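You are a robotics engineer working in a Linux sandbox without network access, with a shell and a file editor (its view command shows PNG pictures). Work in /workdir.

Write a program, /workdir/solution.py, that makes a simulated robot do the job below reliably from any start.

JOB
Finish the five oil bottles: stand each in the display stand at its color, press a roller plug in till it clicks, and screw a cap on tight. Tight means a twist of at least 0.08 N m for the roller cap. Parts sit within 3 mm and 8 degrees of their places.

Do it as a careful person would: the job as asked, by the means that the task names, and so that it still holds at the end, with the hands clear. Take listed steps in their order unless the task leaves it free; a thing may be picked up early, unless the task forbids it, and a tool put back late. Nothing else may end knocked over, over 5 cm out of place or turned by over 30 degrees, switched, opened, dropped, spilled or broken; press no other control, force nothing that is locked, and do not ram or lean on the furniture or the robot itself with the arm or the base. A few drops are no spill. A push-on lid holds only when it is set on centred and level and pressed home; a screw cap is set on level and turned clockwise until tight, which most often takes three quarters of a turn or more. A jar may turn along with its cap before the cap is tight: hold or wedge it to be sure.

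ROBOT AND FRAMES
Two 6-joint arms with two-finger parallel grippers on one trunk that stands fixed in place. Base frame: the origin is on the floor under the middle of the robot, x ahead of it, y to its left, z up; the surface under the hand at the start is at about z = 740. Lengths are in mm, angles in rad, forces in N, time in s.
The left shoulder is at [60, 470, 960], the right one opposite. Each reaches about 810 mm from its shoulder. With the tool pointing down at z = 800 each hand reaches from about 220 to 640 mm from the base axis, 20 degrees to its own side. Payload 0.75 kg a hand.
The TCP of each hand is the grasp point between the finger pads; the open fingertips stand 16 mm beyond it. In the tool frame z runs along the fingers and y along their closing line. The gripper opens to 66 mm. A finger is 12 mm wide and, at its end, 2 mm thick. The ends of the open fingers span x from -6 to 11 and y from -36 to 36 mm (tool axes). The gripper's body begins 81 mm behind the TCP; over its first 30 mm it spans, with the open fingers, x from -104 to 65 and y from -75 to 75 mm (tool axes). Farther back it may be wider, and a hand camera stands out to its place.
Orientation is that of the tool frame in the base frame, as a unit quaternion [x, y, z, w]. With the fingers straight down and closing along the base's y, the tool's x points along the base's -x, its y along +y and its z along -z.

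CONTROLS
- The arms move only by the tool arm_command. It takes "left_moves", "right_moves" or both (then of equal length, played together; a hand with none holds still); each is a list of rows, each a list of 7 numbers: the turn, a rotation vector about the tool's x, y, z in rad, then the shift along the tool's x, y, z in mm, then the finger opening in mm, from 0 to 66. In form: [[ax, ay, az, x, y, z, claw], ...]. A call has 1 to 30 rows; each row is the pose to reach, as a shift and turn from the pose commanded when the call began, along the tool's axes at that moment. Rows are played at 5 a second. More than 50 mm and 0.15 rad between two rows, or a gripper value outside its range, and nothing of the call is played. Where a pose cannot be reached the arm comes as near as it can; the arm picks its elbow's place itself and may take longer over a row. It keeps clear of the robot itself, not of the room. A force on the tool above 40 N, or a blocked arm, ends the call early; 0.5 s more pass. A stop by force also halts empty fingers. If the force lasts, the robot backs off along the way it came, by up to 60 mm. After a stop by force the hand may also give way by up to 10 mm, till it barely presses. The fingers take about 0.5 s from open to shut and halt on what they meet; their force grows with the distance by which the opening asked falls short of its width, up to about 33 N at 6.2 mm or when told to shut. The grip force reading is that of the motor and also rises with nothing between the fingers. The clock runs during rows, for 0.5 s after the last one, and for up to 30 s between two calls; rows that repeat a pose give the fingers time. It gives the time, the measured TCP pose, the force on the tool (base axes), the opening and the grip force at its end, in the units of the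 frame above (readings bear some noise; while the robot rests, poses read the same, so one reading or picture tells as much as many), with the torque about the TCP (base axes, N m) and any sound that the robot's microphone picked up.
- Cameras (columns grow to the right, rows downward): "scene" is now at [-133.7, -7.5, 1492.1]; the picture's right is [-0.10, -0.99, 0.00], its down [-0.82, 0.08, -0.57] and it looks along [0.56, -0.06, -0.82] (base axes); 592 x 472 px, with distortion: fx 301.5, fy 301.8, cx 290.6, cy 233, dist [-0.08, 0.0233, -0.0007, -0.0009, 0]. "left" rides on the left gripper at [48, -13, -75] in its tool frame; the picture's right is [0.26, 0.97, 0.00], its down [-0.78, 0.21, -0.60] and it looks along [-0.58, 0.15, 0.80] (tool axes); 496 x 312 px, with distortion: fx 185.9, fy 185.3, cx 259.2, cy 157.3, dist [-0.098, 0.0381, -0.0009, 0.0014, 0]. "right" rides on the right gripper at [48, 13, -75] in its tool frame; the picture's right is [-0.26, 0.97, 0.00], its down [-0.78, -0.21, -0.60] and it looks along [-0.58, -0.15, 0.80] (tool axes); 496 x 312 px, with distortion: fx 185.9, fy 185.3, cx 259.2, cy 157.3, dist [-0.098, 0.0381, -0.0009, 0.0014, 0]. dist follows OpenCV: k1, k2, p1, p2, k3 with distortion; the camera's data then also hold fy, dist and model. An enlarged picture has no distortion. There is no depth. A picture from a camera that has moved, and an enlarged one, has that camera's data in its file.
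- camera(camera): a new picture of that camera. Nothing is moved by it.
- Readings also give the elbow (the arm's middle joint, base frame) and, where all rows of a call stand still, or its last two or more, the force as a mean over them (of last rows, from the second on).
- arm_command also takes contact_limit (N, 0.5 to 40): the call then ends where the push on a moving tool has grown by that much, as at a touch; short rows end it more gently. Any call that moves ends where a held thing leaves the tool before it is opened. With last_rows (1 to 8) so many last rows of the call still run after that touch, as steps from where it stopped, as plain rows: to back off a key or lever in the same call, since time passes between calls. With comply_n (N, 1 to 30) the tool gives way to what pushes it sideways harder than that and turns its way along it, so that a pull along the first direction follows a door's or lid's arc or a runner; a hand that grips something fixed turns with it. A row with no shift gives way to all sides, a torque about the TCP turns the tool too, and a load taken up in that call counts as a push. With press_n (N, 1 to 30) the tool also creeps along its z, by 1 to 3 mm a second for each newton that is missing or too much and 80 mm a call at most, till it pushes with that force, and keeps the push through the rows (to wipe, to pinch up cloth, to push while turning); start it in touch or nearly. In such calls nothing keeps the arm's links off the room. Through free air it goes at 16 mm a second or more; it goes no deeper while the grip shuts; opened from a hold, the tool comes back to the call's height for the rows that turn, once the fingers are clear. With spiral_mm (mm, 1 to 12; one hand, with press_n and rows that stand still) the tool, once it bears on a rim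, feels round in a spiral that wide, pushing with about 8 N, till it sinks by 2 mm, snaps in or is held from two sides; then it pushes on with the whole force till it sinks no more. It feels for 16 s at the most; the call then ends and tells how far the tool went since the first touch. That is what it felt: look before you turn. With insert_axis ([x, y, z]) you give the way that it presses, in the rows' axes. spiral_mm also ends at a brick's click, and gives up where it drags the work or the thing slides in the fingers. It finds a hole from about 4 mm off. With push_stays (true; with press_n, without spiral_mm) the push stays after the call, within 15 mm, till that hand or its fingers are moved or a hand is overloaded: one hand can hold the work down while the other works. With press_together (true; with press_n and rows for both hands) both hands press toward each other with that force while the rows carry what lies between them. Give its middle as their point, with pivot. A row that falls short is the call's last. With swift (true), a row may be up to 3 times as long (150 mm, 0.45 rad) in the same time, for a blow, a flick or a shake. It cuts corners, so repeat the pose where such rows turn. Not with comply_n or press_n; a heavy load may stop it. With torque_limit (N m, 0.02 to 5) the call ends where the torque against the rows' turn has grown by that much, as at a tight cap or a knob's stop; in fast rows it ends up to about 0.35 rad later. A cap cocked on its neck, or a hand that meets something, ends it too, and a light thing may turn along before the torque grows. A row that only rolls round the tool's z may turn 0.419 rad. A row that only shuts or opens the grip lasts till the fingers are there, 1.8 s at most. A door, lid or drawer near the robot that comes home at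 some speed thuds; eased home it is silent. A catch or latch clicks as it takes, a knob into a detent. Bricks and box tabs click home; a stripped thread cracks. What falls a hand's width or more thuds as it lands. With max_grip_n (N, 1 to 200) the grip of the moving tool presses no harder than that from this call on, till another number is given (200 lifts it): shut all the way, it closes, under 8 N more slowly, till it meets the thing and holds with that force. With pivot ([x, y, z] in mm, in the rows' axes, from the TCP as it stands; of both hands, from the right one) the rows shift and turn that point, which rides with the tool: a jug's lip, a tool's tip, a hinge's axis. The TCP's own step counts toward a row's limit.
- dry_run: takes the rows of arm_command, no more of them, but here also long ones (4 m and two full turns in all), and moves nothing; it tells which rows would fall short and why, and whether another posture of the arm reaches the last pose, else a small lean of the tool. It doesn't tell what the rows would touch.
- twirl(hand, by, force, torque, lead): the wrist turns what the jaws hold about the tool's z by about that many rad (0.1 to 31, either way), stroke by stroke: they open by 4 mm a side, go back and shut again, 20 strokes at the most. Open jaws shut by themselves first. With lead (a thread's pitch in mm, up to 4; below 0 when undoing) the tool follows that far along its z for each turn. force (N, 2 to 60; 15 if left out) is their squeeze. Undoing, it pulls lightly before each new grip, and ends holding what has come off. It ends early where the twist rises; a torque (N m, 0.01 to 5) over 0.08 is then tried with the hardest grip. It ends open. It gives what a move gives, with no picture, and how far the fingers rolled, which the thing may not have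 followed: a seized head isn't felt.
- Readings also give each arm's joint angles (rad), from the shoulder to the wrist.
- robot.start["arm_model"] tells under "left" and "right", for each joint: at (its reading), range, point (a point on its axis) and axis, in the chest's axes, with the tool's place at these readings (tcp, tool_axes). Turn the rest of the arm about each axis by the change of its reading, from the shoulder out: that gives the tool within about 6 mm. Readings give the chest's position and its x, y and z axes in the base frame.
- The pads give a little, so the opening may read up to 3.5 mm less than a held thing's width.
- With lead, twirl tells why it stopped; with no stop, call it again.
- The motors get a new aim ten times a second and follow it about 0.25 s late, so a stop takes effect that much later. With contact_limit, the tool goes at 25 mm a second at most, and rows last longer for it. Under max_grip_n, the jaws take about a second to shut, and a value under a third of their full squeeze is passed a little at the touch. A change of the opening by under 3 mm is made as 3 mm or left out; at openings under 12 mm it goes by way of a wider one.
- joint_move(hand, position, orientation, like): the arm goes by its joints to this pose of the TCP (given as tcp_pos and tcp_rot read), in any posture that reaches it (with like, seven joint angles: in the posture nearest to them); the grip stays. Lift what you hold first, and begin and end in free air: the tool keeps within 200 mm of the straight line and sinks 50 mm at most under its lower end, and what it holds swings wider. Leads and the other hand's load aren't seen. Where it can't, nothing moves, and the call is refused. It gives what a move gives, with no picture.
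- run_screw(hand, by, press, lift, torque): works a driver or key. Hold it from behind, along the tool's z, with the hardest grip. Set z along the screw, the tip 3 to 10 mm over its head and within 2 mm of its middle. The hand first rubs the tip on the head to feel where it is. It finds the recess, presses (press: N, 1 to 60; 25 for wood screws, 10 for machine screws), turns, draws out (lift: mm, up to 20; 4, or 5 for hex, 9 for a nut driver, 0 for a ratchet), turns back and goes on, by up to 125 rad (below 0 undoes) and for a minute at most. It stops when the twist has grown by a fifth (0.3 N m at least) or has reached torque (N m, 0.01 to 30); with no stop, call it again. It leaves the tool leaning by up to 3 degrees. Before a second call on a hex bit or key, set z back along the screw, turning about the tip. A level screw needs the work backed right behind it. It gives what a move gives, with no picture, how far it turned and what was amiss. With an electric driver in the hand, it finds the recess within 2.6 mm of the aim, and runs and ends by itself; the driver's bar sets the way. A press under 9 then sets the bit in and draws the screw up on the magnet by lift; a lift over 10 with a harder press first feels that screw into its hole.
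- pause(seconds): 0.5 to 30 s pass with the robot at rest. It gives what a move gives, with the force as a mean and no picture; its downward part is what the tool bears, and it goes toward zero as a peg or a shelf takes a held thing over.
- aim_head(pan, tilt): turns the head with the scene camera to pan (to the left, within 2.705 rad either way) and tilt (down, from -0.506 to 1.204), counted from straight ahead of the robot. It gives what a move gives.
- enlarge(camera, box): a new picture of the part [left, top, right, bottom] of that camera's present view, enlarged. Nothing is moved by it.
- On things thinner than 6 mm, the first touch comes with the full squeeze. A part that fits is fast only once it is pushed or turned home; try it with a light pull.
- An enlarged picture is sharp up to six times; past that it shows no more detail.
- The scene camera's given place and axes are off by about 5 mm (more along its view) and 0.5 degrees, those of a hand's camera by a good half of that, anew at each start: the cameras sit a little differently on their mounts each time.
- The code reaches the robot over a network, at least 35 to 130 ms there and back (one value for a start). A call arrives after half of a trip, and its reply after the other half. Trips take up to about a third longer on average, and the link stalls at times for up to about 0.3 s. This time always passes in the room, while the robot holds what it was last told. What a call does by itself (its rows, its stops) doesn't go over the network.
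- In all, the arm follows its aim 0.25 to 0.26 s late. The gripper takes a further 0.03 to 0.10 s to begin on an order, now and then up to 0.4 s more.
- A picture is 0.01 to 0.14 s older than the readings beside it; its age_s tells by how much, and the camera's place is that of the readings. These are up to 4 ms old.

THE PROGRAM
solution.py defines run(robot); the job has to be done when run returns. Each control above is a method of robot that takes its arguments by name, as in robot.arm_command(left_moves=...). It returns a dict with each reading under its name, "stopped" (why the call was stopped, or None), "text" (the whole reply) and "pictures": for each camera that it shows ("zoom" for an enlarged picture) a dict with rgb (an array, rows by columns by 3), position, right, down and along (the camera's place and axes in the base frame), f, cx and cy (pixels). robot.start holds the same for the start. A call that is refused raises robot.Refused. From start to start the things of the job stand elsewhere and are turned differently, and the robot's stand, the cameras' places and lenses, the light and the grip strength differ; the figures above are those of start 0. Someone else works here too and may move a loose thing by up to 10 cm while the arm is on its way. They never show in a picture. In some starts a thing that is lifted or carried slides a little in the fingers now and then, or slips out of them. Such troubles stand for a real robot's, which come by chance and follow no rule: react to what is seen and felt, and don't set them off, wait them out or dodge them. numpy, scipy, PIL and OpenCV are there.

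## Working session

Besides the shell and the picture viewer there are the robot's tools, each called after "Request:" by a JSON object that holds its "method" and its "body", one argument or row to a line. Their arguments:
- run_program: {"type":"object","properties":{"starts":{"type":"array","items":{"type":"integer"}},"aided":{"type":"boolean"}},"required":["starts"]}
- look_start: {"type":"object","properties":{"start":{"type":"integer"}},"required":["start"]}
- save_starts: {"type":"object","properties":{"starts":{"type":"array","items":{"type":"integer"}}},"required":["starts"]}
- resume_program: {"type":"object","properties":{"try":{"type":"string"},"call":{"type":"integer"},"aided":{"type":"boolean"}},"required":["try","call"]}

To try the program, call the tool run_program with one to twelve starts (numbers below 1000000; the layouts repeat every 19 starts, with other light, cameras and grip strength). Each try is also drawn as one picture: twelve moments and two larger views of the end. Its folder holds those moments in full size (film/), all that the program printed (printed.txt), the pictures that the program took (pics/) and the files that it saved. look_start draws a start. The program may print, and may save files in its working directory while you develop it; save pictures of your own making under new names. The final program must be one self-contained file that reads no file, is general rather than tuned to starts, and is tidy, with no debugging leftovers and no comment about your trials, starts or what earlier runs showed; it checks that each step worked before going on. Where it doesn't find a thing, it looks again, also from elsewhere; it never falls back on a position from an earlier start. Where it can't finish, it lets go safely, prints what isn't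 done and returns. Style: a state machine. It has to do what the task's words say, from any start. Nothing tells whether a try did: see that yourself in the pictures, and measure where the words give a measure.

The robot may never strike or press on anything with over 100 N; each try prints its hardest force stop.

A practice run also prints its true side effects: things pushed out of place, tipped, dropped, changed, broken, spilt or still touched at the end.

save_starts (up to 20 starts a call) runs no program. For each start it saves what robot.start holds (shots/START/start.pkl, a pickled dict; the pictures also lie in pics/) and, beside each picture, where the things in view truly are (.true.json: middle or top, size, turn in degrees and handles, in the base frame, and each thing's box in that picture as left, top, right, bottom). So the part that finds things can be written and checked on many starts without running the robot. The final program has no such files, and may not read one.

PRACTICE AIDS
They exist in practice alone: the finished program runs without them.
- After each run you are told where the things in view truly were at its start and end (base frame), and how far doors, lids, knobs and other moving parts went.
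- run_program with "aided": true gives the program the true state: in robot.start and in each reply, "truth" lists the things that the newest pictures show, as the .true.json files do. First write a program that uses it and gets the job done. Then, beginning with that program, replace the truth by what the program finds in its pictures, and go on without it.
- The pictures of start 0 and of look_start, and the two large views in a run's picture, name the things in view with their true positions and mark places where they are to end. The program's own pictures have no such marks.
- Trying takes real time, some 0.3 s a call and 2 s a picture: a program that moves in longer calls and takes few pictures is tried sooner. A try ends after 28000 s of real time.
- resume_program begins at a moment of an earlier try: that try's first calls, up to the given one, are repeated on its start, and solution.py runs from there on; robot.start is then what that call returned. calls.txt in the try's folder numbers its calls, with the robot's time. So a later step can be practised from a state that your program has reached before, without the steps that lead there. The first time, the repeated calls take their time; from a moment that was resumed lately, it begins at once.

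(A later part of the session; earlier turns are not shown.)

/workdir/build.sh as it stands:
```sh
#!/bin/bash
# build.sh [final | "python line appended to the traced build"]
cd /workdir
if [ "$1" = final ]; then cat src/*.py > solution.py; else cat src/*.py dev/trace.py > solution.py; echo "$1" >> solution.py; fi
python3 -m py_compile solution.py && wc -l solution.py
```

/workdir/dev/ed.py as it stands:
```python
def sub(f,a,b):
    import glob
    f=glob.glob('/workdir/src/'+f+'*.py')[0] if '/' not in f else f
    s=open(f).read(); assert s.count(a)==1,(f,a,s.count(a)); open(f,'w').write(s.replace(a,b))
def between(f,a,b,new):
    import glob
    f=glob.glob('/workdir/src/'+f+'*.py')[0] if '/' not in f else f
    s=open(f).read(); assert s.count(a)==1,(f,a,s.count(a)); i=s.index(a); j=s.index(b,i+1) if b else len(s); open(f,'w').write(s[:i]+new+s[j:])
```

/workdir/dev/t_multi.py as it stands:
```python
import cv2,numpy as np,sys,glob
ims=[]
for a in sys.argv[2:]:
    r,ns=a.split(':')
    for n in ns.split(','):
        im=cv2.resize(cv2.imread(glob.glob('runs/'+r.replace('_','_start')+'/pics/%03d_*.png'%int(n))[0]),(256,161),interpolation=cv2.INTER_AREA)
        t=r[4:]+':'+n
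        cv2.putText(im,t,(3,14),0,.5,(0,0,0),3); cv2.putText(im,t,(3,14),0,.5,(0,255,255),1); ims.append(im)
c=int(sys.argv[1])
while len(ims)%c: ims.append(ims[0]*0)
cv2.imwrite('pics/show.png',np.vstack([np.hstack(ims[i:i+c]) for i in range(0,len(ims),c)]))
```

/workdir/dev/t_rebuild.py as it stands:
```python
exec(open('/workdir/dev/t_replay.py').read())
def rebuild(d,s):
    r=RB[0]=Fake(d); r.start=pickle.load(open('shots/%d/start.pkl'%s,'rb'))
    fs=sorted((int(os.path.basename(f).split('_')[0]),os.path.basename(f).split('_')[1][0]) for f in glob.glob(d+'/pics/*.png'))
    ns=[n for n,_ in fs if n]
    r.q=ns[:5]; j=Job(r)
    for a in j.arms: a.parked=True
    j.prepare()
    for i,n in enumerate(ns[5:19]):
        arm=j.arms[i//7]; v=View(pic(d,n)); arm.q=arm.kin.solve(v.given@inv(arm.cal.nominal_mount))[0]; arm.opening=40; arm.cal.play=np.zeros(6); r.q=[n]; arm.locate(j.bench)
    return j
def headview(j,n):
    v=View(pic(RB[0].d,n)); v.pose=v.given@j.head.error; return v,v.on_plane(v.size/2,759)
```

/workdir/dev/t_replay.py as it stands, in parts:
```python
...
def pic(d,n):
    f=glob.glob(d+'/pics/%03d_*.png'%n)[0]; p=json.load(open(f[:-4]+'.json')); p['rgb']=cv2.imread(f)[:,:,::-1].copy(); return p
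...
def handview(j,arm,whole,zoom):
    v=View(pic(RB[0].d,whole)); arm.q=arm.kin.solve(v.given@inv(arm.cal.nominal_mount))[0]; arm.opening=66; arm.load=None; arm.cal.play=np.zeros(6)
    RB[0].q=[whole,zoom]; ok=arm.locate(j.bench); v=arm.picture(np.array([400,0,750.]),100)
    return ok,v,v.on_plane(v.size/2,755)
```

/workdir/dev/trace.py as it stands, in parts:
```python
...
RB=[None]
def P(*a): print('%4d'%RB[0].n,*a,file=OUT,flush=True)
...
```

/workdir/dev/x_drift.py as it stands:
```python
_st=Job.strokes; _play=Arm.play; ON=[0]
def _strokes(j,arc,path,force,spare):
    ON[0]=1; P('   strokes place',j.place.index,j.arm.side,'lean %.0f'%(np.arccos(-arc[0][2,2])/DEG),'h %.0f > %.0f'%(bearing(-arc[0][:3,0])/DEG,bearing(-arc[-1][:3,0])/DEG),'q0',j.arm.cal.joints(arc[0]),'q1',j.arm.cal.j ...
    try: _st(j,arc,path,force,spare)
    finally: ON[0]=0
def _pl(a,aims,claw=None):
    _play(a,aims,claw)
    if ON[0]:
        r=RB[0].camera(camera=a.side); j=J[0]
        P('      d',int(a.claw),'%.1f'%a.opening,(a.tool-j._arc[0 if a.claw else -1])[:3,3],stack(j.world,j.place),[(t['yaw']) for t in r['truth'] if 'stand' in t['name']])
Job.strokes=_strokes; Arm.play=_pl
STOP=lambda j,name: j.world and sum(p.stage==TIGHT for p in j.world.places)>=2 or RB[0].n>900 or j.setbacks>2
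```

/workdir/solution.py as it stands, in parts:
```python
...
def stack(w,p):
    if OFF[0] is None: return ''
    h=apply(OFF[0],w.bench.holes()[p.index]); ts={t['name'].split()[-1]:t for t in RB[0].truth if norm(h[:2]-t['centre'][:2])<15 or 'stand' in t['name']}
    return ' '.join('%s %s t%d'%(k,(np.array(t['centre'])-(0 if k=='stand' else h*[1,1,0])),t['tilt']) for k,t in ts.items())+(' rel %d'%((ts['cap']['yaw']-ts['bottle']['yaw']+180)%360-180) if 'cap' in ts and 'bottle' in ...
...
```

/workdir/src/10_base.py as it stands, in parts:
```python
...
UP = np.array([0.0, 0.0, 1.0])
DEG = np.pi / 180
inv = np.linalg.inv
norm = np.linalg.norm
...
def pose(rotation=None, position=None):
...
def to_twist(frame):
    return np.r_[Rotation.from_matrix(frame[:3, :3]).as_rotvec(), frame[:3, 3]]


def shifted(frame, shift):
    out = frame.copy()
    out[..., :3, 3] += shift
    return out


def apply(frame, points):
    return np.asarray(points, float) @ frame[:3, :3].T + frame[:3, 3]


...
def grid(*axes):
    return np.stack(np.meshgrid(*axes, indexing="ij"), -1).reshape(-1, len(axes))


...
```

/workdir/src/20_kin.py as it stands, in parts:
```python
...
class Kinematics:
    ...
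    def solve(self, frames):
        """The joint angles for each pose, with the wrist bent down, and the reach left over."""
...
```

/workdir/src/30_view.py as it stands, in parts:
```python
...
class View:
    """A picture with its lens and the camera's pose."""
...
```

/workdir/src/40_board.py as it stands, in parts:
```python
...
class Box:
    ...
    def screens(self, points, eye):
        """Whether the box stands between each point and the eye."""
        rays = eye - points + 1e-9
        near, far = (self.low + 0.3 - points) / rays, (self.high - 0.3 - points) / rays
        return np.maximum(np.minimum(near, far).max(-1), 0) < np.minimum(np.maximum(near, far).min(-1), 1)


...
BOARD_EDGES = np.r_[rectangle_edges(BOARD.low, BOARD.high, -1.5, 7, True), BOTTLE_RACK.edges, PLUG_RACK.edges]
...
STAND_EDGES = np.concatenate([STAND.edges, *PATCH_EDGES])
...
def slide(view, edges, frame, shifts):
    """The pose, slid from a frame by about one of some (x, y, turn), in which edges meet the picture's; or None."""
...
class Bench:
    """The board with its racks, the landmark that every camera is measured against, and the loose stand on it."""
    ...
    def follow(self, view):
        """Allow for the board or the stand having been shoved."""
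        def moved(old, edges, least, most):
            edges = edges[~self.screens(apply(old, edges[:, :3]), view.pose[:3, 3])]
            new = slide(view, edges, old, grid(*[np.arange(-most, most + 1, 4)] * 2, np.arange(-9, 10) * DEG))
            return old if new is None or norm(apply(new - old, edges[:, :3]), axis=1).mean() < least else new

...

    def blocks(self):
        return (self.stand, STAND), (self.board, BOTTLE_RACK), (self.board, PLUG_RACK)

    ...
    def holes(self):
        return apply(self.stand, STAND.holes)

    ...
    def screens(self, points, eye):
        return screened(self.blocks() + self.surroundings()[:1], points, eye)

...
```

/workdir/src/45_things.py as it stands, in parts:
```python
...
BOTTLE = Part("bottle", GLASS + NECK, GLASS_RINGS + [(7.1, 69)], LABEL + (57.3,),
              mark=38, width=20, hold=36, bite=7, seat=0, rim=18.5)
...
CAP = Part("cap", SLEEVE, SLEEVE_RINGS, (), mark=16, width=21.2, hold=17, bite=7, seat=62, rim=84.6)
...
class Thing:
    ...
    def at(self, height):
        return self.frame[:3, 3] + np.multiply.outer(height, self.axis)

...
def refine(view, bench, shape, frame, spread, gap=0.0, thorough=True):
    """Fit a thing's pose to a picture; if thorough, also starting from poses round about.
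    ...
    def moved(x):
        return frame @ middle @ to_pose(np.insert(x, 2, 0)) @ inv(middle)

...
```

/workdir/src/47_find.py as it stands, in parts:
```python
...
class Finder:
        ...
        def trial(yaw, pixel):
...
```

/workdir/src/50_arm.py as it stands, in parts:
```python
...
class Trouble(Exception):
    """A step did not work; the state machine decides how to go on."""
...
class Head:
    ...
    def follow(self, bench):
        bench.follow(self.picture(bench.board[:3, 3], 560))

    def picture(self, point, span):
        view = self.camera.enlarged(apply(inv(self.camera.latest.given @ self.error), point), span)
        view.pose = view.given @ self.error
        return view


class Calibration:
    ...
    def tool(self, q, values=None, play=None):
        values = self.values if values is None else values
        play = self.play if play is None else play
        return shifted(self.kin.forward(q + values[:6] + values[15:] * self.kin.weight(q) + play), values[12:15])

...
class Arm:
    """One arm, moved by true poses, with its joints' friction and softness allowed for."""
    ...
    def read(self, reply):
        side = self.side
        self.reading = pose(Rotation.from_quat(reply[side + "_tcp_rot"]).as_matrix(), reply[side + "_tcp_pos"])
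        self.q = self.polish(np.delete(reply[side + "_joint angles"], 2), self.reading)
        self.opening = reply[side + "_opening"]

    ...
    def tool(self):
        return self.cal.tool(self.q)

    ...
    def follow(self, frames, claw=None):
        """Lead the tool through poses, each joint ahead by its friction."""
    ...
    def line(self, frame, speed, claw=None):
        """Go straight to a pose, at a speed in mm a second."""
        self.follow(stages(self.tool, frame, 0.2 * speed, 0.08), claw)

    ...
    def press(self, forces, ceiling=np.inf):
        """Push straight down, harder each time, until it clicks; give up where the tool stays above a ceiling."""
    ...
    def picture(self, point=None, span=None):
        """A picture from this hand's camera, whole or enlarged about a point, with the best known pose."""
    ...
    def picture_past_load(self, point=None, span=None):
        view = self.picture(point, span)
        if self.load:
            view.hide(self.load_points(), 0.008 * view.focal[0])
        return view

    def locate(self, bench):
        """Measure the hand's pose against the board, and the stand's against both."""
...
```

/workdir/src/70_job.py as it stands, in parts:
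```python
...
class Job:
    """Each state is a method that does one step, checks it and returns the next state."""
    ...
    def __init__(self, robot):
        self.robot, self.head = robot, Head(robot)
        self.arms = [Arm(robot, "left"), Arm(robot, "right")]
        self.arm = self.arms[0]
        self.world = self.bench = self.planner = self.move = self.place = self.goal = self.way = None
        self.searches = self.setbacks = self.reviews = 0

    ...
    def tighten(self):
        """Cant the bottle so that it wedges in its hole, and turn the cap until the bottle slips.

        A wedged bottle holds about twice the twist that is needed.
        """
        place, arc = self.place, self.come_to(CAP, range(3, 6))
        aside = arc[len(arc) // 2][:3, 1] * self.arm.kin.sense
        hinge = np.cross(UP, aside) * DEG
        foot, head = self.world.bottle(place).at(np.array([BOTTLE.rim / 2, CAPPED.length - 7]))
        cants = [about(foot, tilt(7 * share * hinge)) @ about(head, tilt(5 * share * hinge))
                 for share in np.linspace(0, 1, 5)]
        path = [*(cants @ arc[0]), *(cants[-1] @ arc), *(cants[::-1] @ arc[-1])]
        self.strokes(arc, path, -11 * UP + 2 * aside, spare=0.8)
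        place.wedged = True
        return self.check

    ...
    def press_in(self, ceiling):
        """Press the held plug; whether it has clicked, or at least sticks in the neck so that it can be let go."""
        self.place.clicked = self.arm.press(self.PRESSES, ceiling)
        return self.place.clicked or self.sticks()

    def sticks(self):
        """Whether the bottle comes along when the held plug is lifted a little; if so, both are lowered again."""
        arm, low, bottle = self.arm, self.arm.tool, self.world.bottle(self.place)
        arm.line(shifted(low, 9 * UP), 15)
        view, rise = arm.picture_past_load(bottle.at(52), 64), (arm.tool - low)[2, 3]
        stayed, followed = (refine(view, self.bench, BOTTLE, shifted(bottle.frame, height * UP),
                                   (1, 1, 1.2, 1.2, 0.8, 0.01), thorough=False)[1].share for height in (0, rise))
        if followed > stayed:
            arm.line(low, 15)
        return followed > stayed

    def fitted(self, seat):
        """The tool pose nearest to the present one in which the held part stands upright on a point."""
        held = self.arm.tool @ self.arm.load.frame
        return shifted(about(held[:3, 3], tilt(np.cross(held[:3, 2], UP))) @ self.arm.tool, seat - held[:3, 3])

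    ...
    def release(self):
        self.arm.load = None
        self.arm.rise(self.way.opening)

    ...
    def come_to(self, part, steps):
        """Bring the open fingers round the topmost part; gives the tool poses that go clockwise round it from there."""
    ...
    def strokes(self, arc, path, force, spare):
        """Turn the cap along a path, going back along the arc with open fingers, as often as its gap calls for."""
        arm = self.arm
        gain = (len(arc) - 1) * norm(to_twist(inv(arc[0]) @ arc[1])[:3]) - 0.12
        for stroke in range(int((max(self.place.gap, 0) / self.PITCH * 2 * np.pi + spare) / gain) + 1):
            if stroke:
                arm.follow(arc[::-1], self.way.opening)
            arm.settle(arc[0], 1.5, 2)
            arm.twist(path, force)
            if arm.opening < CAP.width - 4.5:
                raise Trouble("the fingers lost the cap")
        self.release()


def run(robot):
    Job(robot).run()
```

```bash
cd /workdir && sed -n 436,492p runs/050_start226/calls.txt | cut -c1-170; python3 dev/t_multi.py 4 050_226:442,445,449,452,453,456,459,466,468,470,485,487; cat dev/t_replay.py
```

```text
436 949.1 s enlarge
437 950.9 s arm_command
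438 950.9 s enlarge
439 951.6 s camera
440 951.8 s enlarge
441 953.3 s arm_command
442 954.6 s joint_move
443 961.2 s arm_command
444 962.3 s arm_command
445 964.1 s arm_command
446 965.8 s arm_command
447 967.6 s arm_command
448 971.4 s arm_command
449 973.3 s arm_command
450 978.7 s arm_command
451 978.8 s enlarge
452 989.5 s arm_command
453 989.6 s camera
454 989.8 s enlarge
455 995.7 s arm_command
456 995.7 s enlarge
457 1000.3 s enlarge
458 1001.9 s enlarge
459 1004.8 s enlarge
460 1008.6 s enlarge
461 1012.4 s enlarge
462 1014.1 s enlarge
463 1016.9 s enlarge
464 1021.4 s enlarge
465 1031.7 s arm_command
466 1031.7 s camera
467 1031.9 s enlarge
468 1040.1 s arm_command
469 1040.1 s camera
470 1040.2 s enlarge
471 1042.7 s arm_command
472 1044.5 s arm_command
473 1045.7 s arm_command
474 1047.0 s arm_command
475 1050.0 s arm_command
476 1050.0 s enlarge
477 1056.8 s arm_command
478 1057.5 s arm_command
479 1057.6 s enlarge
480 1057.8 s camera
481 1059.2 s arm_command
482 1061.0 s arm_command
483 1062.5 s arm_command
484 1065.5 s arm_command
485 1070.3 s arm_command
486 1070.3 s camera
487 1070.5 s enlarge
488 1075.6 s arm_command
489 1075.6 s camera
490 1077.7 s arm_command
491 1079.0 s arm_command
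492 1080.4 s arm_command
# t_replay.py tracedir picdir side whole zoom : observe on pictures of an untraced run
exec(open('/workdir/dev/env.py').read())
def pic(d,n):
    f=glob.glob(d+'/pics/%03d_*.png'%n)[0]; p=json.load(open(f[:-4]+'.json')); p['rgb']=cv2.imread(f)[:,:,::-1].copy(); return p
class Fake:
    def __init__(s,d): s.d=d; s.q=[]; s.n=0; s.truth=[]
    def camera(s,camera): return {'pictures':{camera:pic(s.d,s.q.pop(0))}}
    def enlarge(s,camera,box): return {'pictures':{'zoom':pic(s.d,s.q.pop(0))}}
def setup(tr,d,name,nth):
    RB[0]=Fake(d); return [k for k in notes(tr,'state') if k['name']==name][nth]['job']
def handview(j,arm,whole,zoom):
    v=View(pic(RB[0].d,whole)); arm.q=arm.kin.solve(v.given@inv(arm.cal.nominal_mount))[0]; arm.opening=66; arm.load=None; arm.cal.play=np.zeros(6)
    RB[0].q=[whole,zoom]; ok=arm.locate(j.bench); v=arm.picture(np.array([400,0,750.]),100)
    return ok,v,v.on_plane(v.size/2,755)
```

View /workdir/pics/show.png

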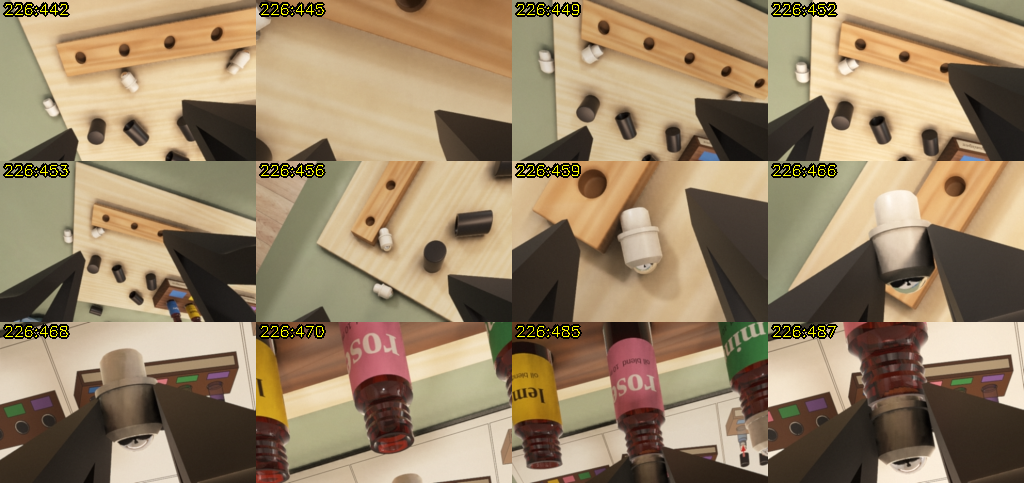

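```bash
cd /workdir && cat > dev/t_stick2.py <<'E'
exec(open('/workdir/dev/t_rebuild.py').read())
d='runs/050_start226'
j=rebuild(d,226); arm=j.arms[1]
ok,v,_=handview(j,arm,469,470); print(ok)
hole=j.bench.holes()[2]
f,fit=refine(v,j.bench,BOTTLE,pose(None,hole),(0.5,0.5,1.2,1.2,0.8,0.01)); print(f[:3,3]-hole,fit.share)
for n in (485,487):
    RB[0].q=[n]; v=View(pic(d,n)); arm.q=arm.kin.solve(v.given@inv(arm.cal.nominal_mount))[0]; arm.opening=12; v=arm.picture(hole,64)
    print(n,arm.tool[:3,3]-hole)
    for h in (0,2,4,6,8,10,13,16):
      for th in (False,True):
        f,fit=refine(v,j.bench,BOTTLE,pose(None,hole+h*UP),(1,1,1.2,1.2,0.8,0.01),thorough=th); print(h,th,(f[:3,3]-hole).round(1),round(fit.share,2))
E
python3 dev/t_stick2.py; cat dev/x_stick.py
```

```text
True
[-1.0 -0.5 -0.2] 0.6538461538461539
485 [-11.7  -2.9  90.1]
0 False [-1.1 -0.6 -0.5] 0.53
0 True [-1.2 -0.6 -0.9] 0.58
2 False [-1.2 -0.7  1.9] 0.49
2 True [ 1.2 -0.8  5.2] 0.6
4 False [ 1.1 -0.7  5.6] 0.64
4 True [ 1.1 -0.7  5.6] 0.64
6 False [ 0.7 -0.8  6.2] 0.68
6 True [ 0.7 -0.8  6.2] 0.68
8 False [-1.4 -0.7  8.2] 0.63
8 True [ 0.5 -0.9  6.9] 0.78
10 False [-1.4 -0.8 10.2] 0.51
10 True [-1.5 -0.7  7.4] 0.68
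13 False [ 0.8 -0.9 13.7] 0.46
13 True [-0.8 -1.0 14.5] 0.51
16 False [-1.4 -0.9 16.5] 0.54
16 True [-1.4 -0.9 16.5] 0.54
487 [ -9.5  -3.0 105.6]
0 False [0.0 0.0 0.0] 0.0
0 True [0.0 0.0 0.0] 0.0
2 False [-0.1  0.0  1.9] 0.22
2 True [-0.1  0.0  1.9] 0.22
4 False [0.1 0.0 4.3] 0.36
4 True [ 0.2 -0.7  4.2] 0.5
6 False [0.1 0.1 6.1] 0.29
6 True [-0.4 -1.1  6.0] 0.54
8 False [0.1 0.6 8.1] 0.27
8 True [-1.0 -0.4  6.7] 0.38
10 False [-0.0  0.2 10.1] 0.35
10 True [-0.6 -1.4  9.7] 0.46
13 False [ 0.4 -0.0 13.5] 0.28
13 True [-0.3 -0.6 12.5] 0.52
16 False [ 0.0  0.5 15.8] 0.21
16 True [-0.9 -0.7 15.1] 0.49
K=[0]; _ins=Job.insert; _pr=Arm.press; _OFF=INSERT_OFFSETS; FIRST=[None]
def _insert(j):
    global INSERT_OFFSETS
    INSERT_OFFSETS=_OFF; FIRST[0]=None
    if j.arm.load.shape is PLUG and not hasattr(j.place,'x'):
        j.place.x=1; m=K[0]%5; K[0]+=1; FIRST[0]=m
        if m in(1,3): INSERT_OFFSETS=((3.0 if m==1 else -3.5,0),)+_OFF
        P('   MODE',m)
    return _ins(j)
def _press(a,forces,ceiling=np.inf):
    m,FIRST[0]=FIRST[0],None
    if m is None: return _pr(a,forces,ceiling)
    return _pr(a,forces[:7]) if m in(1,3) else _pr(a,forces[:{0:2,2:3,4:4}[m]],ceiling)
_insert.__name__='insert'; Job.insert=_insert; Arm.press=_press
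STOP=lambda j,name: name=='approach' and j.move.thing.shape is CAP or RB[0].n>1200
```

```bash
cd /workdir && python3 - <<'E'
exec(open('/workdir/dev/ed.py').read())
sub('70','self.arm.press(self.PRESSES, ceiling)','self.arm.press(self.PRESSES[:-2], ceiling)')
between('70','    def sticks(self):','    def fitted(self','''    def sticks(self):
        """Whether the bottle comes along when the held plug is lifted a little; if so, both are lowered again."""
        arm, low, bottle = self.arm, self.arm.tool, self.world.bottle(self.place)
        arm.line(shifted(low, 10 * UP), 15)
        view, rise = arm.picture_past_load(bottle.at(52), 64), (arm.tool - low)[2, 3]
        trials = [refine(view, self.bench, BOTTLE, shifted(bottle.frame, share * rise * UP), (1, 1, 1.2, 1.2, 1, 0.01))
                  for share in (0, 0.6, 1)]
        followed = (max(trials, key=lambda trial: trial[1].share)[0] - bottle.frame)[2, 3] > 3.5
        if followed:
            arm.line(low, 15)
        return followed

''')
sub('70','self.come_to(CAP, range(3, 6))','self.come_to(CAP, range(3, 5))')
sub('70','''            if stroke:
                arm.follow(arc[::-1], self.way.opening)
''','''            if stroke:
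                arm.follow(arc[::-1], self.way.opening)
                if self.stand_yields(stand):
                    break
''')
sub('70','''        arm = self.arm
        gain =''','''        arm, stand = self.arm, self.bench.stand
        gain =''')
sub('70','''                raise Trouble("the fingers lost the cap")
        self.release()
''','''                raise Trouble("the fingers lost the cap")
        self.release()

    def stand_yields(self, before):
        """Whether the stand has turned along with the cap, which takes more twist than a tight cap needs."""
        return not self.arm.locate(self.bench) or to_twist(inv(before) @ self.bench.stand)[2] < -1.2 * DEG
''')
between('40','        def moved(old, edges, least, most):','    def blocks(self)','''        def moved(old, edges, least, most, angle):
            edges = edges[~self.screens(apply(old, edges[:, :3]), view.pose[:3, 3])]
            shifts = grid(*[np.arange(-most, most + 1, 4)] * 2, np.arange(-angle, angle + 1, 1.25) * DEG)
            new = slide(view, edges, old, shifts)
            return old if new is None or norm(apply(new - old, edges[:, :3]), axis=1).mean() < least else new

        self.board = moved(self.board, BOARD_EDGES, 2.5, 36, 10)
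        self.stand = moved(self.stand, STAND_EDGES, 3.5, 104, 25)

''')
E
cat >> dev/x_drift.py <<'E'
_sy=Job.stand_yields; _loc=Arm.locate
def _y(j,before):
    r=_sy(j,before); P('      yields',r,to_twist(inv(before)@j.bench.stand)[2]/DEG,to_twist(inv(before)@j.bench.stand)[3:5]); return r
Job.stand_yields=_y
E
cat > dev/t_fol.py <<'E'
exec(open('/workdir/dev/t_rebuild.py').read())
import time
d='runs/050_start232'
j=rebuild(d,232)
fs=sorted(int(os.path.basename(f).split('_')[0]) for f in glob.glob(d+'/pics/*zoom.png'))
c=0
for n in fs[::-1]:
    p=json.load(open(glob.glob(d+'/pics/%03d_*.json'%n)[0]))
    if p['position'][2]>1300 and p['f']<900:
        v,_=headview(j,n); b=Bench(j.bench.board); b.stand=j.bench.stand; t=time.time(); b.follow(v); x=to_twist(inv(j.bench.stand)@b.stand); print(n,p['f'],x[2]/DEG,x[3:5],time.time()-t); c+=1
        if c>2: break
E
python3 dev/t_fol.py; ./build.sh "$(cat dev/x_drift.py)"
```

```text
715 715.2 -16.450000000000003 [-32.0  23.3] 7.066362142562866
709 715.2 -16.250000000000007 [-32.0  24.0] 6.735089063644409
702 715.2 -16.450000000000003 [-32.0  23.3] 6.7513134479522705
2048 solution.py
```

Request:
{"method": "run_program", "body": {
  "starts": [232,213],
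  "aided": true
}}

```text
start 232: the program ran to its end; ended at 1482 s after 666 calls; force stops 0; side effects: none; picture: runs/053_start232/film.png
truly, at the start (base frame, mm): lavender blend bottle middle [228.0, 36.0, 783.0], turned -177.0 degrees; mint blend bottle middle [253.0, 245.0, 750.0], turned -179.0 degrees; rose blend bottle middle [235.0, -29.0, 783.0], turned -35.0 degrees; lemon blend bottle middle [312.0, 117.0, 783.0], turned 106.0 degrees; juniper blend bottle middle [200.0, 100.0, 783.0], turned 15.0 degrees; roller plug middle [224.0, -180.0, 756.0], turned -18.0 degrees; roller cap middle [337.0, -285.0, 765.0], turned 0.0 degrees; roller plug middle [313.0, -239.0, 756.0], turned 88.0 degrees; roller cap middle [337.0, -335.0, 765.0], turned 0.0 degrees; roller plug middle [252.0, -290.0, 765.0], turned 0.0 degrees; roller cap middle [337.0, -385.0, 765.0], turned 0.0 degrees; roller plug middle [287.0, -367.0, 756.0], turned -146.0 degrees; roller cap middle [450.0, -250.0, 759.0], turned 155.0 degrees; roller plug middle [242.0, -462.0, 747.0], turned 8.0 degrees; roller cap middle [494.0, -333.0, 751.0], turned 86.0 degrees; display stand middle [382.0, -110.0, 763.0], turned -90.0 degrees
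truly, at the end (base frame, mm): lavender blend bottle middle [386.0, -11.0, 791.0], turned -3.0 degrees; mint blend bottle middle [379.0, -58.0, 791.0], turned -64.0 degrees; rose blend bottle middle [373.0, -104.0, 791.0], turned 127.0 degrees; lemon blend bottle middle [367.0, -150.0, 791.0], turned -171.0 degrees; juniper blend bottle middle [360.0, -197.0, 791.0], turned 19.0 degrees; roller plug middle [360.0, -197.0, 830.0], turned 49.0 degrees; roller cap middle [379.0, -58.0, 829.0], turned -28.0 degrees; roller cap middle [386.0, -11.0, 829.0], turned -124.0 degrees; roller cap middle [337.0, -385.0, 765.0], turned 0.0 degrees; roller plug middle [373.0, -104.0, 830.0], turned 143.0 degrees; roller cap middle [450.0, -249.0, 759.0], turned 155.0 degrees; roller plug middle [366.0, -150.0, 830.0], turned -144.0 degrees; roller cap middle [494.0, -334.0, 750.0], turned 86.0 degrees; display stand middle [365.0, -103.0, 763.0], turned -98.0 degrees; bottling board middle [337.0, -110.0, 752.0], turned -90.0 degrees; bottle leaflet middle [656.0, -130.0, 873.0], turned -87.0 degrees
grasp: the left arm stopped in row 5 (left hand): the held thing left the tool; the commanded pose is now the measured one
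check: the stand is not where it was

start 213: the program ran to its end; ended at 1403 s after 629 calls; force stops 0; side effects: none; picture: runs/053_start213/film.png
truly, at the start (base frame, mm): lavender blend bottle middle [228.0, 36.0, 783.0], turned -177.0 degrees; mint blend bottle middle [253.0, 245.0, 750.0], turned -179.0 degrees; rose blend bottle middle [235.0, -29.0, 783.0], turned -35.0 degrees; lemon blend bottle middle [312.0, 117.0, 783.0], turned 106.0 degrees; juniper blend bottle middle [200.0, 100.0, 783.0], turned 15.0 degrees; roller plug middle [224.0, -180.0, 756.0], turned -18.0 degrees; roller cap middle [337.0, -285.0, 765.0], turned 0.0 degrees; roller plug middle [313.0, -239.0, 756.0], turned 88.0 degrees; roller cap middle [337.0, -335.0, 765.0], turned 0.0 degrees; roller cap middle [337.0, -385.0, 765.0], turned 0.0 degrees; roller plug middle [287.0, -367.0, 756.0], turned -146.0 degrees; roller cap middle [450.0, -250.0, 759.0], turned 155.0 degrees; roller plug middle [242.0, -462.0, 747.0], turned 8.0 degrees; roller cap middle [494.0, -333.0, 751.0], turned 86.0 degrees; display stand middle [382.0, -110.0, 763.0], turned -90.0 degrees; bottling board middle [337.0, -110.0, 752.0], turned -90.0 degrees
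truly, at the end (base frame, mm): lavender blend bottle middle [387.0, -9.0, 791.0], turned -21.0 degrees; mint blend bottle middle [380.0, -56.0, 791.0], turned -20.0 degrees; rose blend bottle middle [373.0, -101.0, 791.0], turned 142.0 degrees; lemon blend bottle middle [366.0, -148.0, 791.0], turned 7.0 degrees; juniper blend bottle middle [359.0, -194.0, 791.0], turned 17.0 degrees; roller plug middle [359.0, -194.0, 830.0], turned 24.0 degrees; roller cap middle [380.0, -56.0, 829.0], turned -39.0 degrees; roller cap middle [387.0, -9.0, 829.0], turned -6.0 degrees; roller cap middle [337.0, -385.0, 765.0], turned 0.0 degrees; roller plug middle [366.0, -148.0, 830.0], turned 156.0 degrees; roller cap middle [450.0, -249.0, 759.0], turned 155.0 degrees; roller plug middle [373.0, -101.0, 830.0], turned -106.0 degrees; roller cap middle [494.0, -334.0, 750.0], turned 86.0 degrees; display stand middle [365.0, -101.0, 763.0], turned -99.0 degrees; bottling board middle [337.0, -109.0, 752.0], turned -90.0 degrees; bottle leaflet middle [656.0, -130.0, 873.0], turned -87.0 degrees
check: the stand is not where it was
```

```bash
cd /workdir; for s in 232 213; do grep -E "strokes|  d 0|TROUBLE|follow|yields|examine . stage [45]" runs/053_start$s/out.txt | cut -c1-220 | sed -E 's/plug \[[^]]*\] t[0-9]+ //' | head -40; done
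```

```text
  44    follow [0.0 0.0 0.0] [0.0 0.0 0.0]
 122 TROUBLE the left arm stopped in row 5 (left hand): the held thing left the tool; the commanded pose is now the measured one
 126    follow [0.0 0.0 0.0] [ 0.0  0.0 -0.0]
 133    follow [0.0 0.0 0.0] [0.0 0.0 0.0]
 208    follow [0.0 0.0 0.0] [-0.0  0.0 -0.0]
 516    examine 4 stage 4 gap 5.3 bottle [  0.2   0.3 791.0] t0 cap [  0.2   0.3 835.0] t0 stand [ 379.0 -108.0  763.0] t0 rel -121
 520    strokes place 4 right lean 0 h 120 > -100 q0 [ 1.0  0.9  0.9  0.0  1.3 -1.1] q1 [0.9 0.9 0.9 0.0 1.3 2.7] open 34.99368305732128 cost 0.33
 523       d 0 19.7 [-0.6 -0.8 -4.6] bottle [ -0.6  -0.7 793.0] t1 cap [ -0.6   0.3 835.0] t1 stand [ 379.0 -108.0  763.0] t0 rel 32 [-91.0]
 527       yields False 0.02433419877294083 [-0.3 -0.0]
 532       d 0 19.7 [-0.5 -0.4 -2.6] bottle [ -0.3   0.3 792.0] t1 cap [  0.7   1.3 832.0] t1 stand [ 379.0 -108.0  763.0] t0 rel -179 [-91.0]
 536       yields False 0.022843766129083336 [-0.3 -0.0]
 539       d 0 19.7 [-1.6 -0.4 -7.1] bottle [ -1.3  -0.7 791.0] t0 cap [ -1.3  -0.7 830.0] t0 stand [ 378.0 -108.0  763.0] t0 rel -30 [-91.0]
 544    examine 4 stage 4 gap 0.6 bottle [ -0.5  -0.4 791.0] t0 cap [ -0.5  -0.4 830.0] t0 stand [ 378.0 -108.0  763.0] t0 rel -30
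 547    strokes place 4 right lean 12 h 20 > -20 q0 [ 1.0  0.7  1.2 -0.1  1.0  0.8] q1 [ 1.0  0.8  1.0 -0.2  1.2  1.5] open 34.99368305732128 cost 1.21
 549       d 0 20.0 [-1.6  0.2 -5.8] bottle [ -0.2   0.4 792.0] t1 cap [ -1.2   0.4 830.0] t2 stand [ 378.0 -108.0  763.0] t0 rel -69 [-91.0]
 552       yields False 0.05055349785760252 [0.0 0.0]
 558       d 0 19.7 [-0.6 -1.0 -5.4] bottle [ -0.1  -0.6 792.0] t1 cap [ -1.1   0.4 830.0] t1 stand [ 378.0 -108.0  763.0] t0 rel -101 [-91.0]
 561       yields False 0.056652183188581465 [0.0 0.1]
 567       d 0 19.7 [-2.5  1.2 -4.5] bottle [ -3.1   2.3 792.0] t1 cap [ -3.1   2.3 829.0] t1 stand [ 365.0 -103.0  763.0] t0 rel -121 [-98.0]
 570       yields True 0.056652183188581465 [0.0 0.1]
 574 TROUBLE the stand is not where it was
 578    follow [0.0 0.0 0.0] [-12.7   9.3  -6.5]
 582    examine 4 stage 5 gap -0.0 bottle [  0.1  -0.7 791.0] t0 cap [  0.1  -0.7 829.0] t0 stand [ 365.0 -103.0  763.0] t0 rel -121
 585    follow [0.0 0.0 0.0] [0.0 0.0 0.0]
 616    examine 3 stage 4 gap 5.3 bottle [ -0.6   0.6 791.0] t0 cap [ -0.6   0.6 835.0] t0 stand [ 365.0 -103.0  763.0] t0 rel 36
 619    strokes place 3 right lean 0 h 120 > -100 q0 [ 0.9  0.7  1.2  0.0  1.2 -1.1] q1 [0.9 0.7 1.2 0.0 1.2 2.7] open 34.99368305732122 cost 0.26
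 622       d 0 19.7 [-0.1  0.2 -2.8] bottle [ -0.3   0.6 791.0] t1 cap [  0.7   0.6 833.0] t1 stand [ 365.0 -103.0  763.0] t0 rel -174 [-98.0]
 626       yields False -0.009084263828495023 [-0.1  0.0]
 629       d 0 19.7 [-0.1 -0.2 -3.9] bottle [ -0.2   0.6 792.0] t2 cap [  0.8   1.6 832.0] t2 stand [ 365.0 -103.0  763.0] t0 rel -23 [-98.0]
 633       yields False -0.049661608478348114 [-0.2 -0.1]
 636       d 0 19.7 [-0.0 -0.3 -2.8] bottle [ -0.2   0.7 792.0] t1 cap [ -0.2   0.7 830.0] t1 stand [ 365.0 -103.0  763.0] t0 rel 127 [-98.0]
 641    examine 3 stage 4 gap 0.7 bottle [ -0.3  -0.3 791.0] t0 cap [ -0.3  -0.3 830.0] t0 stand [ 365.0 -103.0  763.0] t0 rel 127
 644    strokes place 3 right lean 0 h -0 > -40 q0 [0.9 0.7 1.2 0.0 1.2 1.0] q1 [0.9 0.7 1.2 0.0 1.2 1.7] open 34.99368305732127 cost 1.20
 646       d 0 19.7 [-0.0 -1.0 -2.4] bottle [  0.0  -0.5 791.0] t1 cap [  1.0  -0.5 830.0] t1 stand [ 365.0 -103.0  763.0] t0 rel 82 [-98.0]
 649       yields False -0.03349433838548964 [0.1 0.1]
 651       d 0 19.7 [-0.3 -0.7 -2.6] bottle [ -0.1  -0.5 791.0] t0 cap [ -0.1  -0.5 829.0] t0 stand [ 365.0 -103.0  763.0] t0 rel 45 [-98.0]
 654       yields False -0.02222314371654533 [0.1 0.1]
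 656       d 0 20.4 [-0.7 -1.3 -5.4] bottle [ -0.0  -0.5 792.0] t1 cap [ -1.0  -0.5 830.0] t1 stand [ 365.0 -103.0  763.0] t0 rel 36 [-98.0]
 659       yields False -0.04713562723189187 [0.1 0.2]
 661       d 0 20.3 [-1.1 -1.2 -6.7] bottle [ -1.1  -0.6 792.0] t1 cap [ -2.1  -0.6 830.0] t1 stand [ 365.0 -103.0  763.0] t0 rel 36 [-98.0]
  44    follow [-0.0  0.0  0.0] [ 0.0 -0.0  0.0]
 160    follow [-0.0  0.0  0.0] [-0.0  0.0 -0.0]
 484    examine 4 stage 4 gap 5.2 bottle [  0.0  -0.3 791.0] t0 cap [  0.0  -0.3 835.0] t0 stand [ 382.0 -108.0  763.0] t0 rel 15
 487    strokes place 4 right lean 0 h 120 > -100 q0 [ 1.0  0.9  0.9  0.0  1.3 -1.1] q1 [0.9 0.9 0.9 0.0 1.3 2.8] open 34.99368305732122 cost 0.33
 490       d 0 20.1 [-0.1 -0.7 -2.3] bottle [  0.5   0.7 791.0] t0 cap [  0.5   0.7 833.0] t0 stand [ 382.0 -108.0  763.0] t0 rel 162 [-90.0]
 494       yields False -0.07340372031094275 [-0.1  0.0]
 497       d 0 20.2 [-0.4 -1.2 -2.7] bottle [ -0.5  -0.3 792.0] t0 cap [ -0.5  -0.3 832.0] t0 stand [ 382.0 -108.0  763.0] t0 rel -49 [-90.0]
 501       yields False -0.08060821703345346 [-0.4 -0.0]
 504       d 0 20.4 [-0.5 -0.8 -3.4] bottle [ -0.3   0.8 791.0] t0 cap [ -0.3   0.8 830.0] t0 stand [ 382.0 -108.0  763.0] t0 rel 97 [-90.0]
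 509    examine 4 stage 4 gap 0.5 bottle [ -0.5   0.8 791.0] t0 cap [ -0.5   0.8 830.0] t0 stand [ 382.0 -108.0  763.0] t0 rel 97
 512    strokes place 4 right lean 12 h 30 > -10 q0 [ 1.0  0.7  1.2 -0.1  1.0  0.6] q1 [ 1.0  0.8  1.1 -0.2  1.2  1.3] open 34.993683057321284 cost 1.21
 514       d 0 19.6 [-0.0 -1.9 -1.9] bottle [  1.1  -0.2 791.0] t0 cap [  0.1  -0.2 830.0] t1 stand [ 382.0 -108.0  763.0] t0 rel 54 [-90.0]
 517       yields False -0.04026534906670638 [0.1 0.1]
 519       d 0 19.8 [-1.1 -1.2 -3.5] bottle [  0.9   0.7 792.0] t1 cap [ -0.1  -0.3 830.0] t1 stand [ 382.0 -108.0  763.0] t0 rel 19 [-90.0]
 522       yields False -0.06940387630604297 [0.1 0.4]
 524       d 0 19.9 [-3.8  1.0 -3.2] bottle [ -3.1   3.5 792.0] t2 cap [ -4.1   2.5 830.0] t2 stand [ 365.0 -101.0  763.0] t0 rel 15 [-98.0]
 527       yields True -0.06940387630604297 [0.1 0.4]
 531 TROUBLE the stand is not where it was
 536    follow [-0.0  0.0  0.0] [-17.0  12.7  -8.5]
 540    examine 4 stage 5 gap -0.1 bottle [  0.3  -0.1 791.0] t0 cap [  0.3  -0.1 829.0] t0 stand [ 365.0 -101.0  763.0] t0 rel 15
 543    follow [-0.0  0.0  0.0] [0.0 0.0 0.0]
 573    examine 3 stage 4 gap 5.2 bottle [ -0.9   0.4 791.0] t0 cap [ -0.9   0.4 835.0] t0 stand [ 365.0 -101.0  763.0] t0 rel -18
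 576    strokes place 3 right lean 0 h 120 > -100 q0 [ 0.9  0.7  1.2  0.0  1.2 -1.1] q1 [0.9 0.7 1.2 0.0 1.2 2.7] open 34.99368305732126 cost 0.26
 579       d 0 19.8 [-0.2  0.7 -1.8] bottle [ -0.4   1.5 791.0] t0 cap [ -0.4   1.5 833.0] t0 stand [ 365.0 -101.0  763.0] t0 rel 128 [-98.0]
 583       yields False -0.043246249692307094 [0.0 0.2]
 590       d 0 19.9 [-0.2 -0.2 -2.5] bottle [  0.5   1.3 791.0] t0 cap [  0.5   1.3 832.0] t0 stand [ 365.0 -101.0  763.0] t0 rel -85 [-98.0]
 594       yields False -0.023521247273052562 [-0.0  0.3]
 599       d 0 20.1 [ 0.3 -0.0 -3.2] bottle [  0.6   1.2 792.0] t1 cap [  0.6   1.2 830.0] t1 stand [ 365.0 -101.0  763.0] t0 rel 63 [-98.0]
 604    examine 3 stage 4 gap 0.5 bottle [ -0.9  -0.1 791.0] t0 cap [ -0.9  -0.1 830.0] t0 stand [ 365.0 -101.0  763.0] t0 rel 63
 607    strokes place 3 right lean 0 h -0 > -40 q0 [0.9 0.7 1.2 0.0 1.2 1.0] q1 [0.9 0.7 1.2 0.0 1.2 1.7] open 34.99368305732129 cost 1.20
 609       d 0 19.6 [-0.3 -1.3 -2.4] bottle [  0.6   0.3 791.0] t0 cap [  0.6   0.3 830.0] t0 stand [ 365.0 -101.0  763.0] t0 rel 26 [-98.0]
 612       yields False -0.01862474535181252 [ 0.2 -0.2]
 614       d 0 19.6 [ 0.1 -0.7 -2.0] bottle [  0.4   0.5 791.0] t0 cap [  0.4   0.5 829.0] t0 stand [ 365.0 -101.0  763.0] t0 rel -7 [-98.0]
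 617       yields False -0.02785829207560896 [ 0.2 -0.0]
 619       d 0 20.6 [-0.5 -0.9 -3.6] bottle [ -0.6   1.4 792.0] t2 cap [ -1.6   1.4 830.0] t2 stand [ 365.0 -101.0  763.0] t0 rel -18 [-99.0]
 622       yields False -0.04880190319333111 [0.2 0.2]
 624       d 0 19.8 [-1.0 -0.9 -4.6] bottle [ -0.6   1.3 792.0] t2 cap [ -1.6   1.3 830.0] t2 stand [ 365.0 -101.0  763.0] t0 rel -19 [-99.0]
 629    examine 3 stage 5 gap -0.1 bottle [ -0.1  -0.4 791.0] t0 cap [ -0.1  -0.4 829.0] t0 stand [ 365.0 -101.0  763.0] t0 rel -19
```

```bash
cd /workdir && cat >> dev/x_stick.py <<'E'
_stk=Job.sticks
def _sticks(j):
    a=stack(j.world,j.place); r=_stk(j); P('   STICKS',r,stack(j.world,j.place)); return r
Job.sticks=_sticks
E
./build.sh final && cp solution.py old/final_054.py && awk 'length>120' solution.py; ./build.sh "$(cat dev/x_stick.py)"
```

```text
1907 solution.py
2051 solution.py
```

Request:
{"method": "run_program", "body": {
  "starts": [226,129],
  "aided": true
}}

```text
start 226: the program ran to its end; ended at 1108 s after 518 calls; force stops 0; side effects: none; picture: runs/054_start226/film.png
truly, at the start (base frame, mm): lavender blend bottle middle [251.0, 77.0, 750.0], turned 85.0 degrees; mint blend bottle middle [260.0, 182.0, 750.0], turned -90.0 degrees; rose blend bottle middle [419.0, 46.0, 783.0], turned 29.0 degrees; lemon blend bottle middle [310.0, 144.0, 783.0], turned -97.0 degrees; juniper blend bottle middle [367.0, 119.0, 787.0], turned 36.0 degrees; roller plug middle [384.0, -99.0, 756.0], turned 86.0 degrees; roller cap middle [456.0, -213.0, 759.0], turned -62.0 degrees; roller plug middle [381.0, -165.0, 756.0], turned -125.0 degrees; roller cap middle [452.0, -284.0, 759.0], turned 122.0 degrees; roller plug middle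 [305.0, -252.0, 756.0], turned 111.0 degrees; roller cap middle [437.0, -335.0, 765.0], turned 0.0 degrees; roller plug middle [384.0, -284.0, 756.0], turned -59.0 degrees; roller cap middle [515.0, -226.0, 759.0], turned 144.0 degrees; roller plug middle [404.0, -389.0, 747.0], turned 97.0 degrees; roller cap middle [606.0, -312.0, 750.0], turned -14.0 degrees; bottling board middle [437.0, -60.0, 752.0], turned -90.0 degrees
truly, at the end (base frame, mm): lavender blend bottle middle [491.0, 33.0, 791.0], turned -59.0 degrees; mint blend bottle middle [490.0, -14.0, 791.0], turned 45.0 degrees; rose blend bottle middle [489.0, -61.0, 791.0], turned 11.0 degrees; lemon blend bottle middle [488.0, -108.0, 791.0], turned -170.0 degrees; juniper blend bottle middle [487.0, -155.0, 791.0], turned -28.0 degrees; roller plug middle [491.0, 33.0, 830.0], turned 119.0 degrees; roller cap middle [456.0, -211.0, 759.0], turned -62.0 degrees; roller plug middle [488.0, -108.0, 830.0], turned -19.0 degrees; roller cap middle [453.0, -283.0, 759.0], turned 122.0 degrees; roller plug middle [489.0, -14.0, 830.0], turned 91.0 degrees; roller cap middle [437.0, -333.0, 765.0], turned 0.0 degrees; roller plug middle [489.0, -61.0, 830.0], turned 83.0 degrees; roller cap middle [515.0, -224.0, 759.0], turned 144.0 degrees; roller plug middle [487.0, -155.0, 830.0], turned 96.0 degrees; roller cap middle [606.0, -312.0, 750.0], turned -14.0 degrees; display stand middle [481.0, -61.0, 763.0], turned -91.0 degrees
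grasp: the left arm stopped in row 7 (left hand): the held thing left the tool; the commanded pose is now the measured one
insert: the plug does not sit in the fingers as expected

start 129: the program ran to its end; ended at 890 s after 436 calls; force stops 0; side effects: none; picture: runs/054_start129/film.png
truly, at the start (base frame, mm): lavender blend bottle middle [212.0, 99.0, 750.0], turned -89.0 degrees; mint blend bottle middle [293.0, 289.0, 774.0], turned -57.0 degrees; rose blend bottle middle [235.0, 41.0, 774.0], turned -175.0 degrees; lemon blend bottle middle [212.0, 192.0, 750.0], turned 94.0 degrees; juniper blend bottle middle [317.0, 119.0, 787.0], turned 36.0 degrees; roller cap middle [360.0, -205.0, 759.0], turned 23.0 degrees; roller plug middle [264.0, -206.0, 756.0], turned 144.0 degrees; roller cap middle [387.0, -285.0, 765.0], turned 0.0 degrees; roller plug middle [302.0, -240.0, 765.0], turned 0.0 degrees; roller cap middle [405.0, -346.0, 759.0], turned -31.0 degrees; roller plug middle [302.0, -285.0, 765.0], turned 0.0 degrees; roller cap middle [497.0, -177.0, 759.0], turned 86.0 degrees; roller plug middle [344.0, -324.0, 756.0], turned -2.0 degrees; roller cap middle [452.0, -266.0, 759.0], turned -175.0 degrees; display stand middle [432.0, -60.0, 763.0], turned -90.0 degrees; bottling board middle [387.0, -60.0, 752.0], turned -90.0 degrees
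truly, at the end (base frame, mm): lavender blend bottle middle [441.0, 32.0, 791.0], turned 168.0 degrees; mint blend bottle middle [439.0, -15.0, 791.0], turned 22.0 degrees; rose blend bottle middle [440.0, -62.0, 791.0], turned -10.0 degrees; lemon blend bottle middle [439.0, -109.0, 791.0], turned -90.0 degrees; juniper blend bottle middle [438.0, -156.0, 791.0], turned -44.0 degrees; roller plug middle [438.0, -156.0, 830.0], turned 105.0 degrees; roller cap middle [359.0, -206.0, 759.0], turned 23.0 degrees; roller plug middle [439.0, -109.0, 830.0], turned 92.0 degrees; roller cap middle [387.0, -285.0, 765.0], turned 0.0 degrees; roller plug middle [439.0, -15.0, 830.0], turned -170.0 degrees; roller cap middle [405.0, -347.0, 759.0], turned -31.0 degrees; roller plug middle [441.0, 32.0, 830.0], turned -160.0 degrees; roller cap middle [497.0, -177.0, 759.0], turned 86.0 degrees; roller plug middle [439.0, -62.0, 830.0], turned 89.0 degrees; roller cap middle [452.0, -266.0, 759.0], turned -175.0 degrees; display stand middle [431.0, -62.0, 763.0], turned -91.0 degrees
```

```bash
cd /workdir; for d in runs/054_start*; do echo $d; grep -E "MODE|STICKS|TROUBLE|examine . stage [23]" $d/out.txt | cut -c1-170; done
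```

```text
runs/054_start129
 217    MODE 0
 228    STICKS True bottle [  0.5  -0.2 799.0] t0 plug [ -0.5  -0.2 844.0] t3 stand [431.0 -62.0 763.0] t0
 232    examine 3 stage 2 gap 0.2 bottle [  0.5  -0.1 791.0] t0 plug [ -0.5  -0.1 836.0] t2 stand [431.0 -62.0 763.0] t0
 248    examine 3 stage 3 gap 0.1 bottle [ -0.5  -0.3 791.0] t0 plug [ -0.5  -0.3 830.0] t0 stand [431.0 -62.0 763.0] t0
 264    MODE 1
 280    examine 4 stage 3 gap 0.8 bottle [ -0.1  -0.1 791.0] t0 plug [  0.9  -0.1 830.0] t3 stand [431.0 -62.0 763.0] t0
 296    MODE 2
 308    STICKS True bottle [ -0.0   0.9 799.0] t1 plug [ -0.0   0.9 841.0] t2 stand [431.0 -62.0 763.0] t0
 312    examine 2 stage 2 gap 3.2 bottle [ -0.1  -1.0 791.0] t0 plug [ -1.1  -1.0 834.0] t4 stand [431.0 -62.0 763.0] t0
 326    examine 2 stage 3 gap -0.2 bottle [  0.0  -0.0 791.0] t0 plug [  0.0  -0.0 830.0] t3 stand [431.0 -62.0 763.0] t0
 338    MODE 3
 355    STICKS False bottle [  0.3  -0.1 791.0] t0 plug [ -2.7   2.9 847.0] t1 stand [431.0 -62.0 763.0] t0
 373    examine 1 stage 3 gap 0.1 bottle [  0.2   0.0 791.0] t0 plug [  0.2   0.0 830.0] t0 stand [431.0 -62.0 763.0] t0
 407    MODE 4
 420    STICKS True bottle [  0.7   0.7 801.0] t3 plug [  0.7   2.7 843.0] t0 stand [431.0 -62.0 763.0] t0
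 424    examine 0 stage 2 gap 4.0 bottle [ -0.2  -1.0 791.0] t0 plug [ -0.2  -2.0 834.0] t3 stand [431.0 -62.0 763.0] t0
 436    examine 0 stage 3 gap 0.1 bottle [ -0.3  -1.0 791.0] t0 plug [ -0.3  -1.0 830.0] t0 stand [431.0 -62.0 763.0] t0
runs/054_start226
 187 TROUBLE the left arm stopped in row 7 (left hand): the held thing left the tool; the commanded pose is now the measured one
 243    MODE 0
 254    STICKS True bottle [  1.2  -0.0 801.0] t3 plug [  3.2   1.0 844.0] t2 stand [479.0 -62.0 763.0] t0
 258    examine 3 stage 2 gap -0.1 bottle [  0.3   0.3 791.0] t0 plug [ -0.7   0.3 835.0] t4 stand [479.0 -62.0 763.0] t0
 270    examine 3 stage 3 gap -0.2 bottle [  0.3  -0.6 791.0] t0 plug [  0.3   0.4 830.0] t4 stand [479.0 -62.0 763.0] t0
 297    MODE 1
 314    examine 4 stage 3 gap -0.1 bottle [  0.1   0.4 791.0] t0 plug [  0.1   0.4 830.0] t1 stand [480.0 -62.0 763.0] t0
 342    MODE 2
 356    STICKS True bottle [  0.7  -0.8 799.0] t1 plug [  1.7  -0.8 842.0] t1 stand [481.0 -62.0 763.0] t0
 360    examine 2 stage 2 gap 4.4 bottle [  0.4  -0.6 791.0] t0 plug [ -0.6   0.4 834.0] t2 stand [481.0 -62.0 763.0] t0
 376    examine 2 stage 3 gap -0.2 bottle [ -0.5  -0.7 791.0] t0 plug [ -0.5  -0.7 830.0] t0 stand [480.0 -62.0 763.0] t0
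 406    MODE 3
 423    STICKS False bottle [  0.7   0.2 791.0] t0 plug [ -1.3  -2.8 844.0] t52 stand [480.0 -62.0 763.0] t0
 425 TROUBLE the plug does not sit in the fingers as expected
 479    examine 1 stage 3 gap -0.1 bottle [  0.3   0.6 791.0] t0 plug [  0.3   0.6 830.0] t3 stand [480.0 -62.0 763.0] t0
 505    MODE 4
 518    examine 0 stage 3 gap 0.8 bottle [ -0.1   0.6 791.0] t0 plug [ -0.1   0.6 830.0] t1 stand [481.0 -61.0 763.0] t0
```

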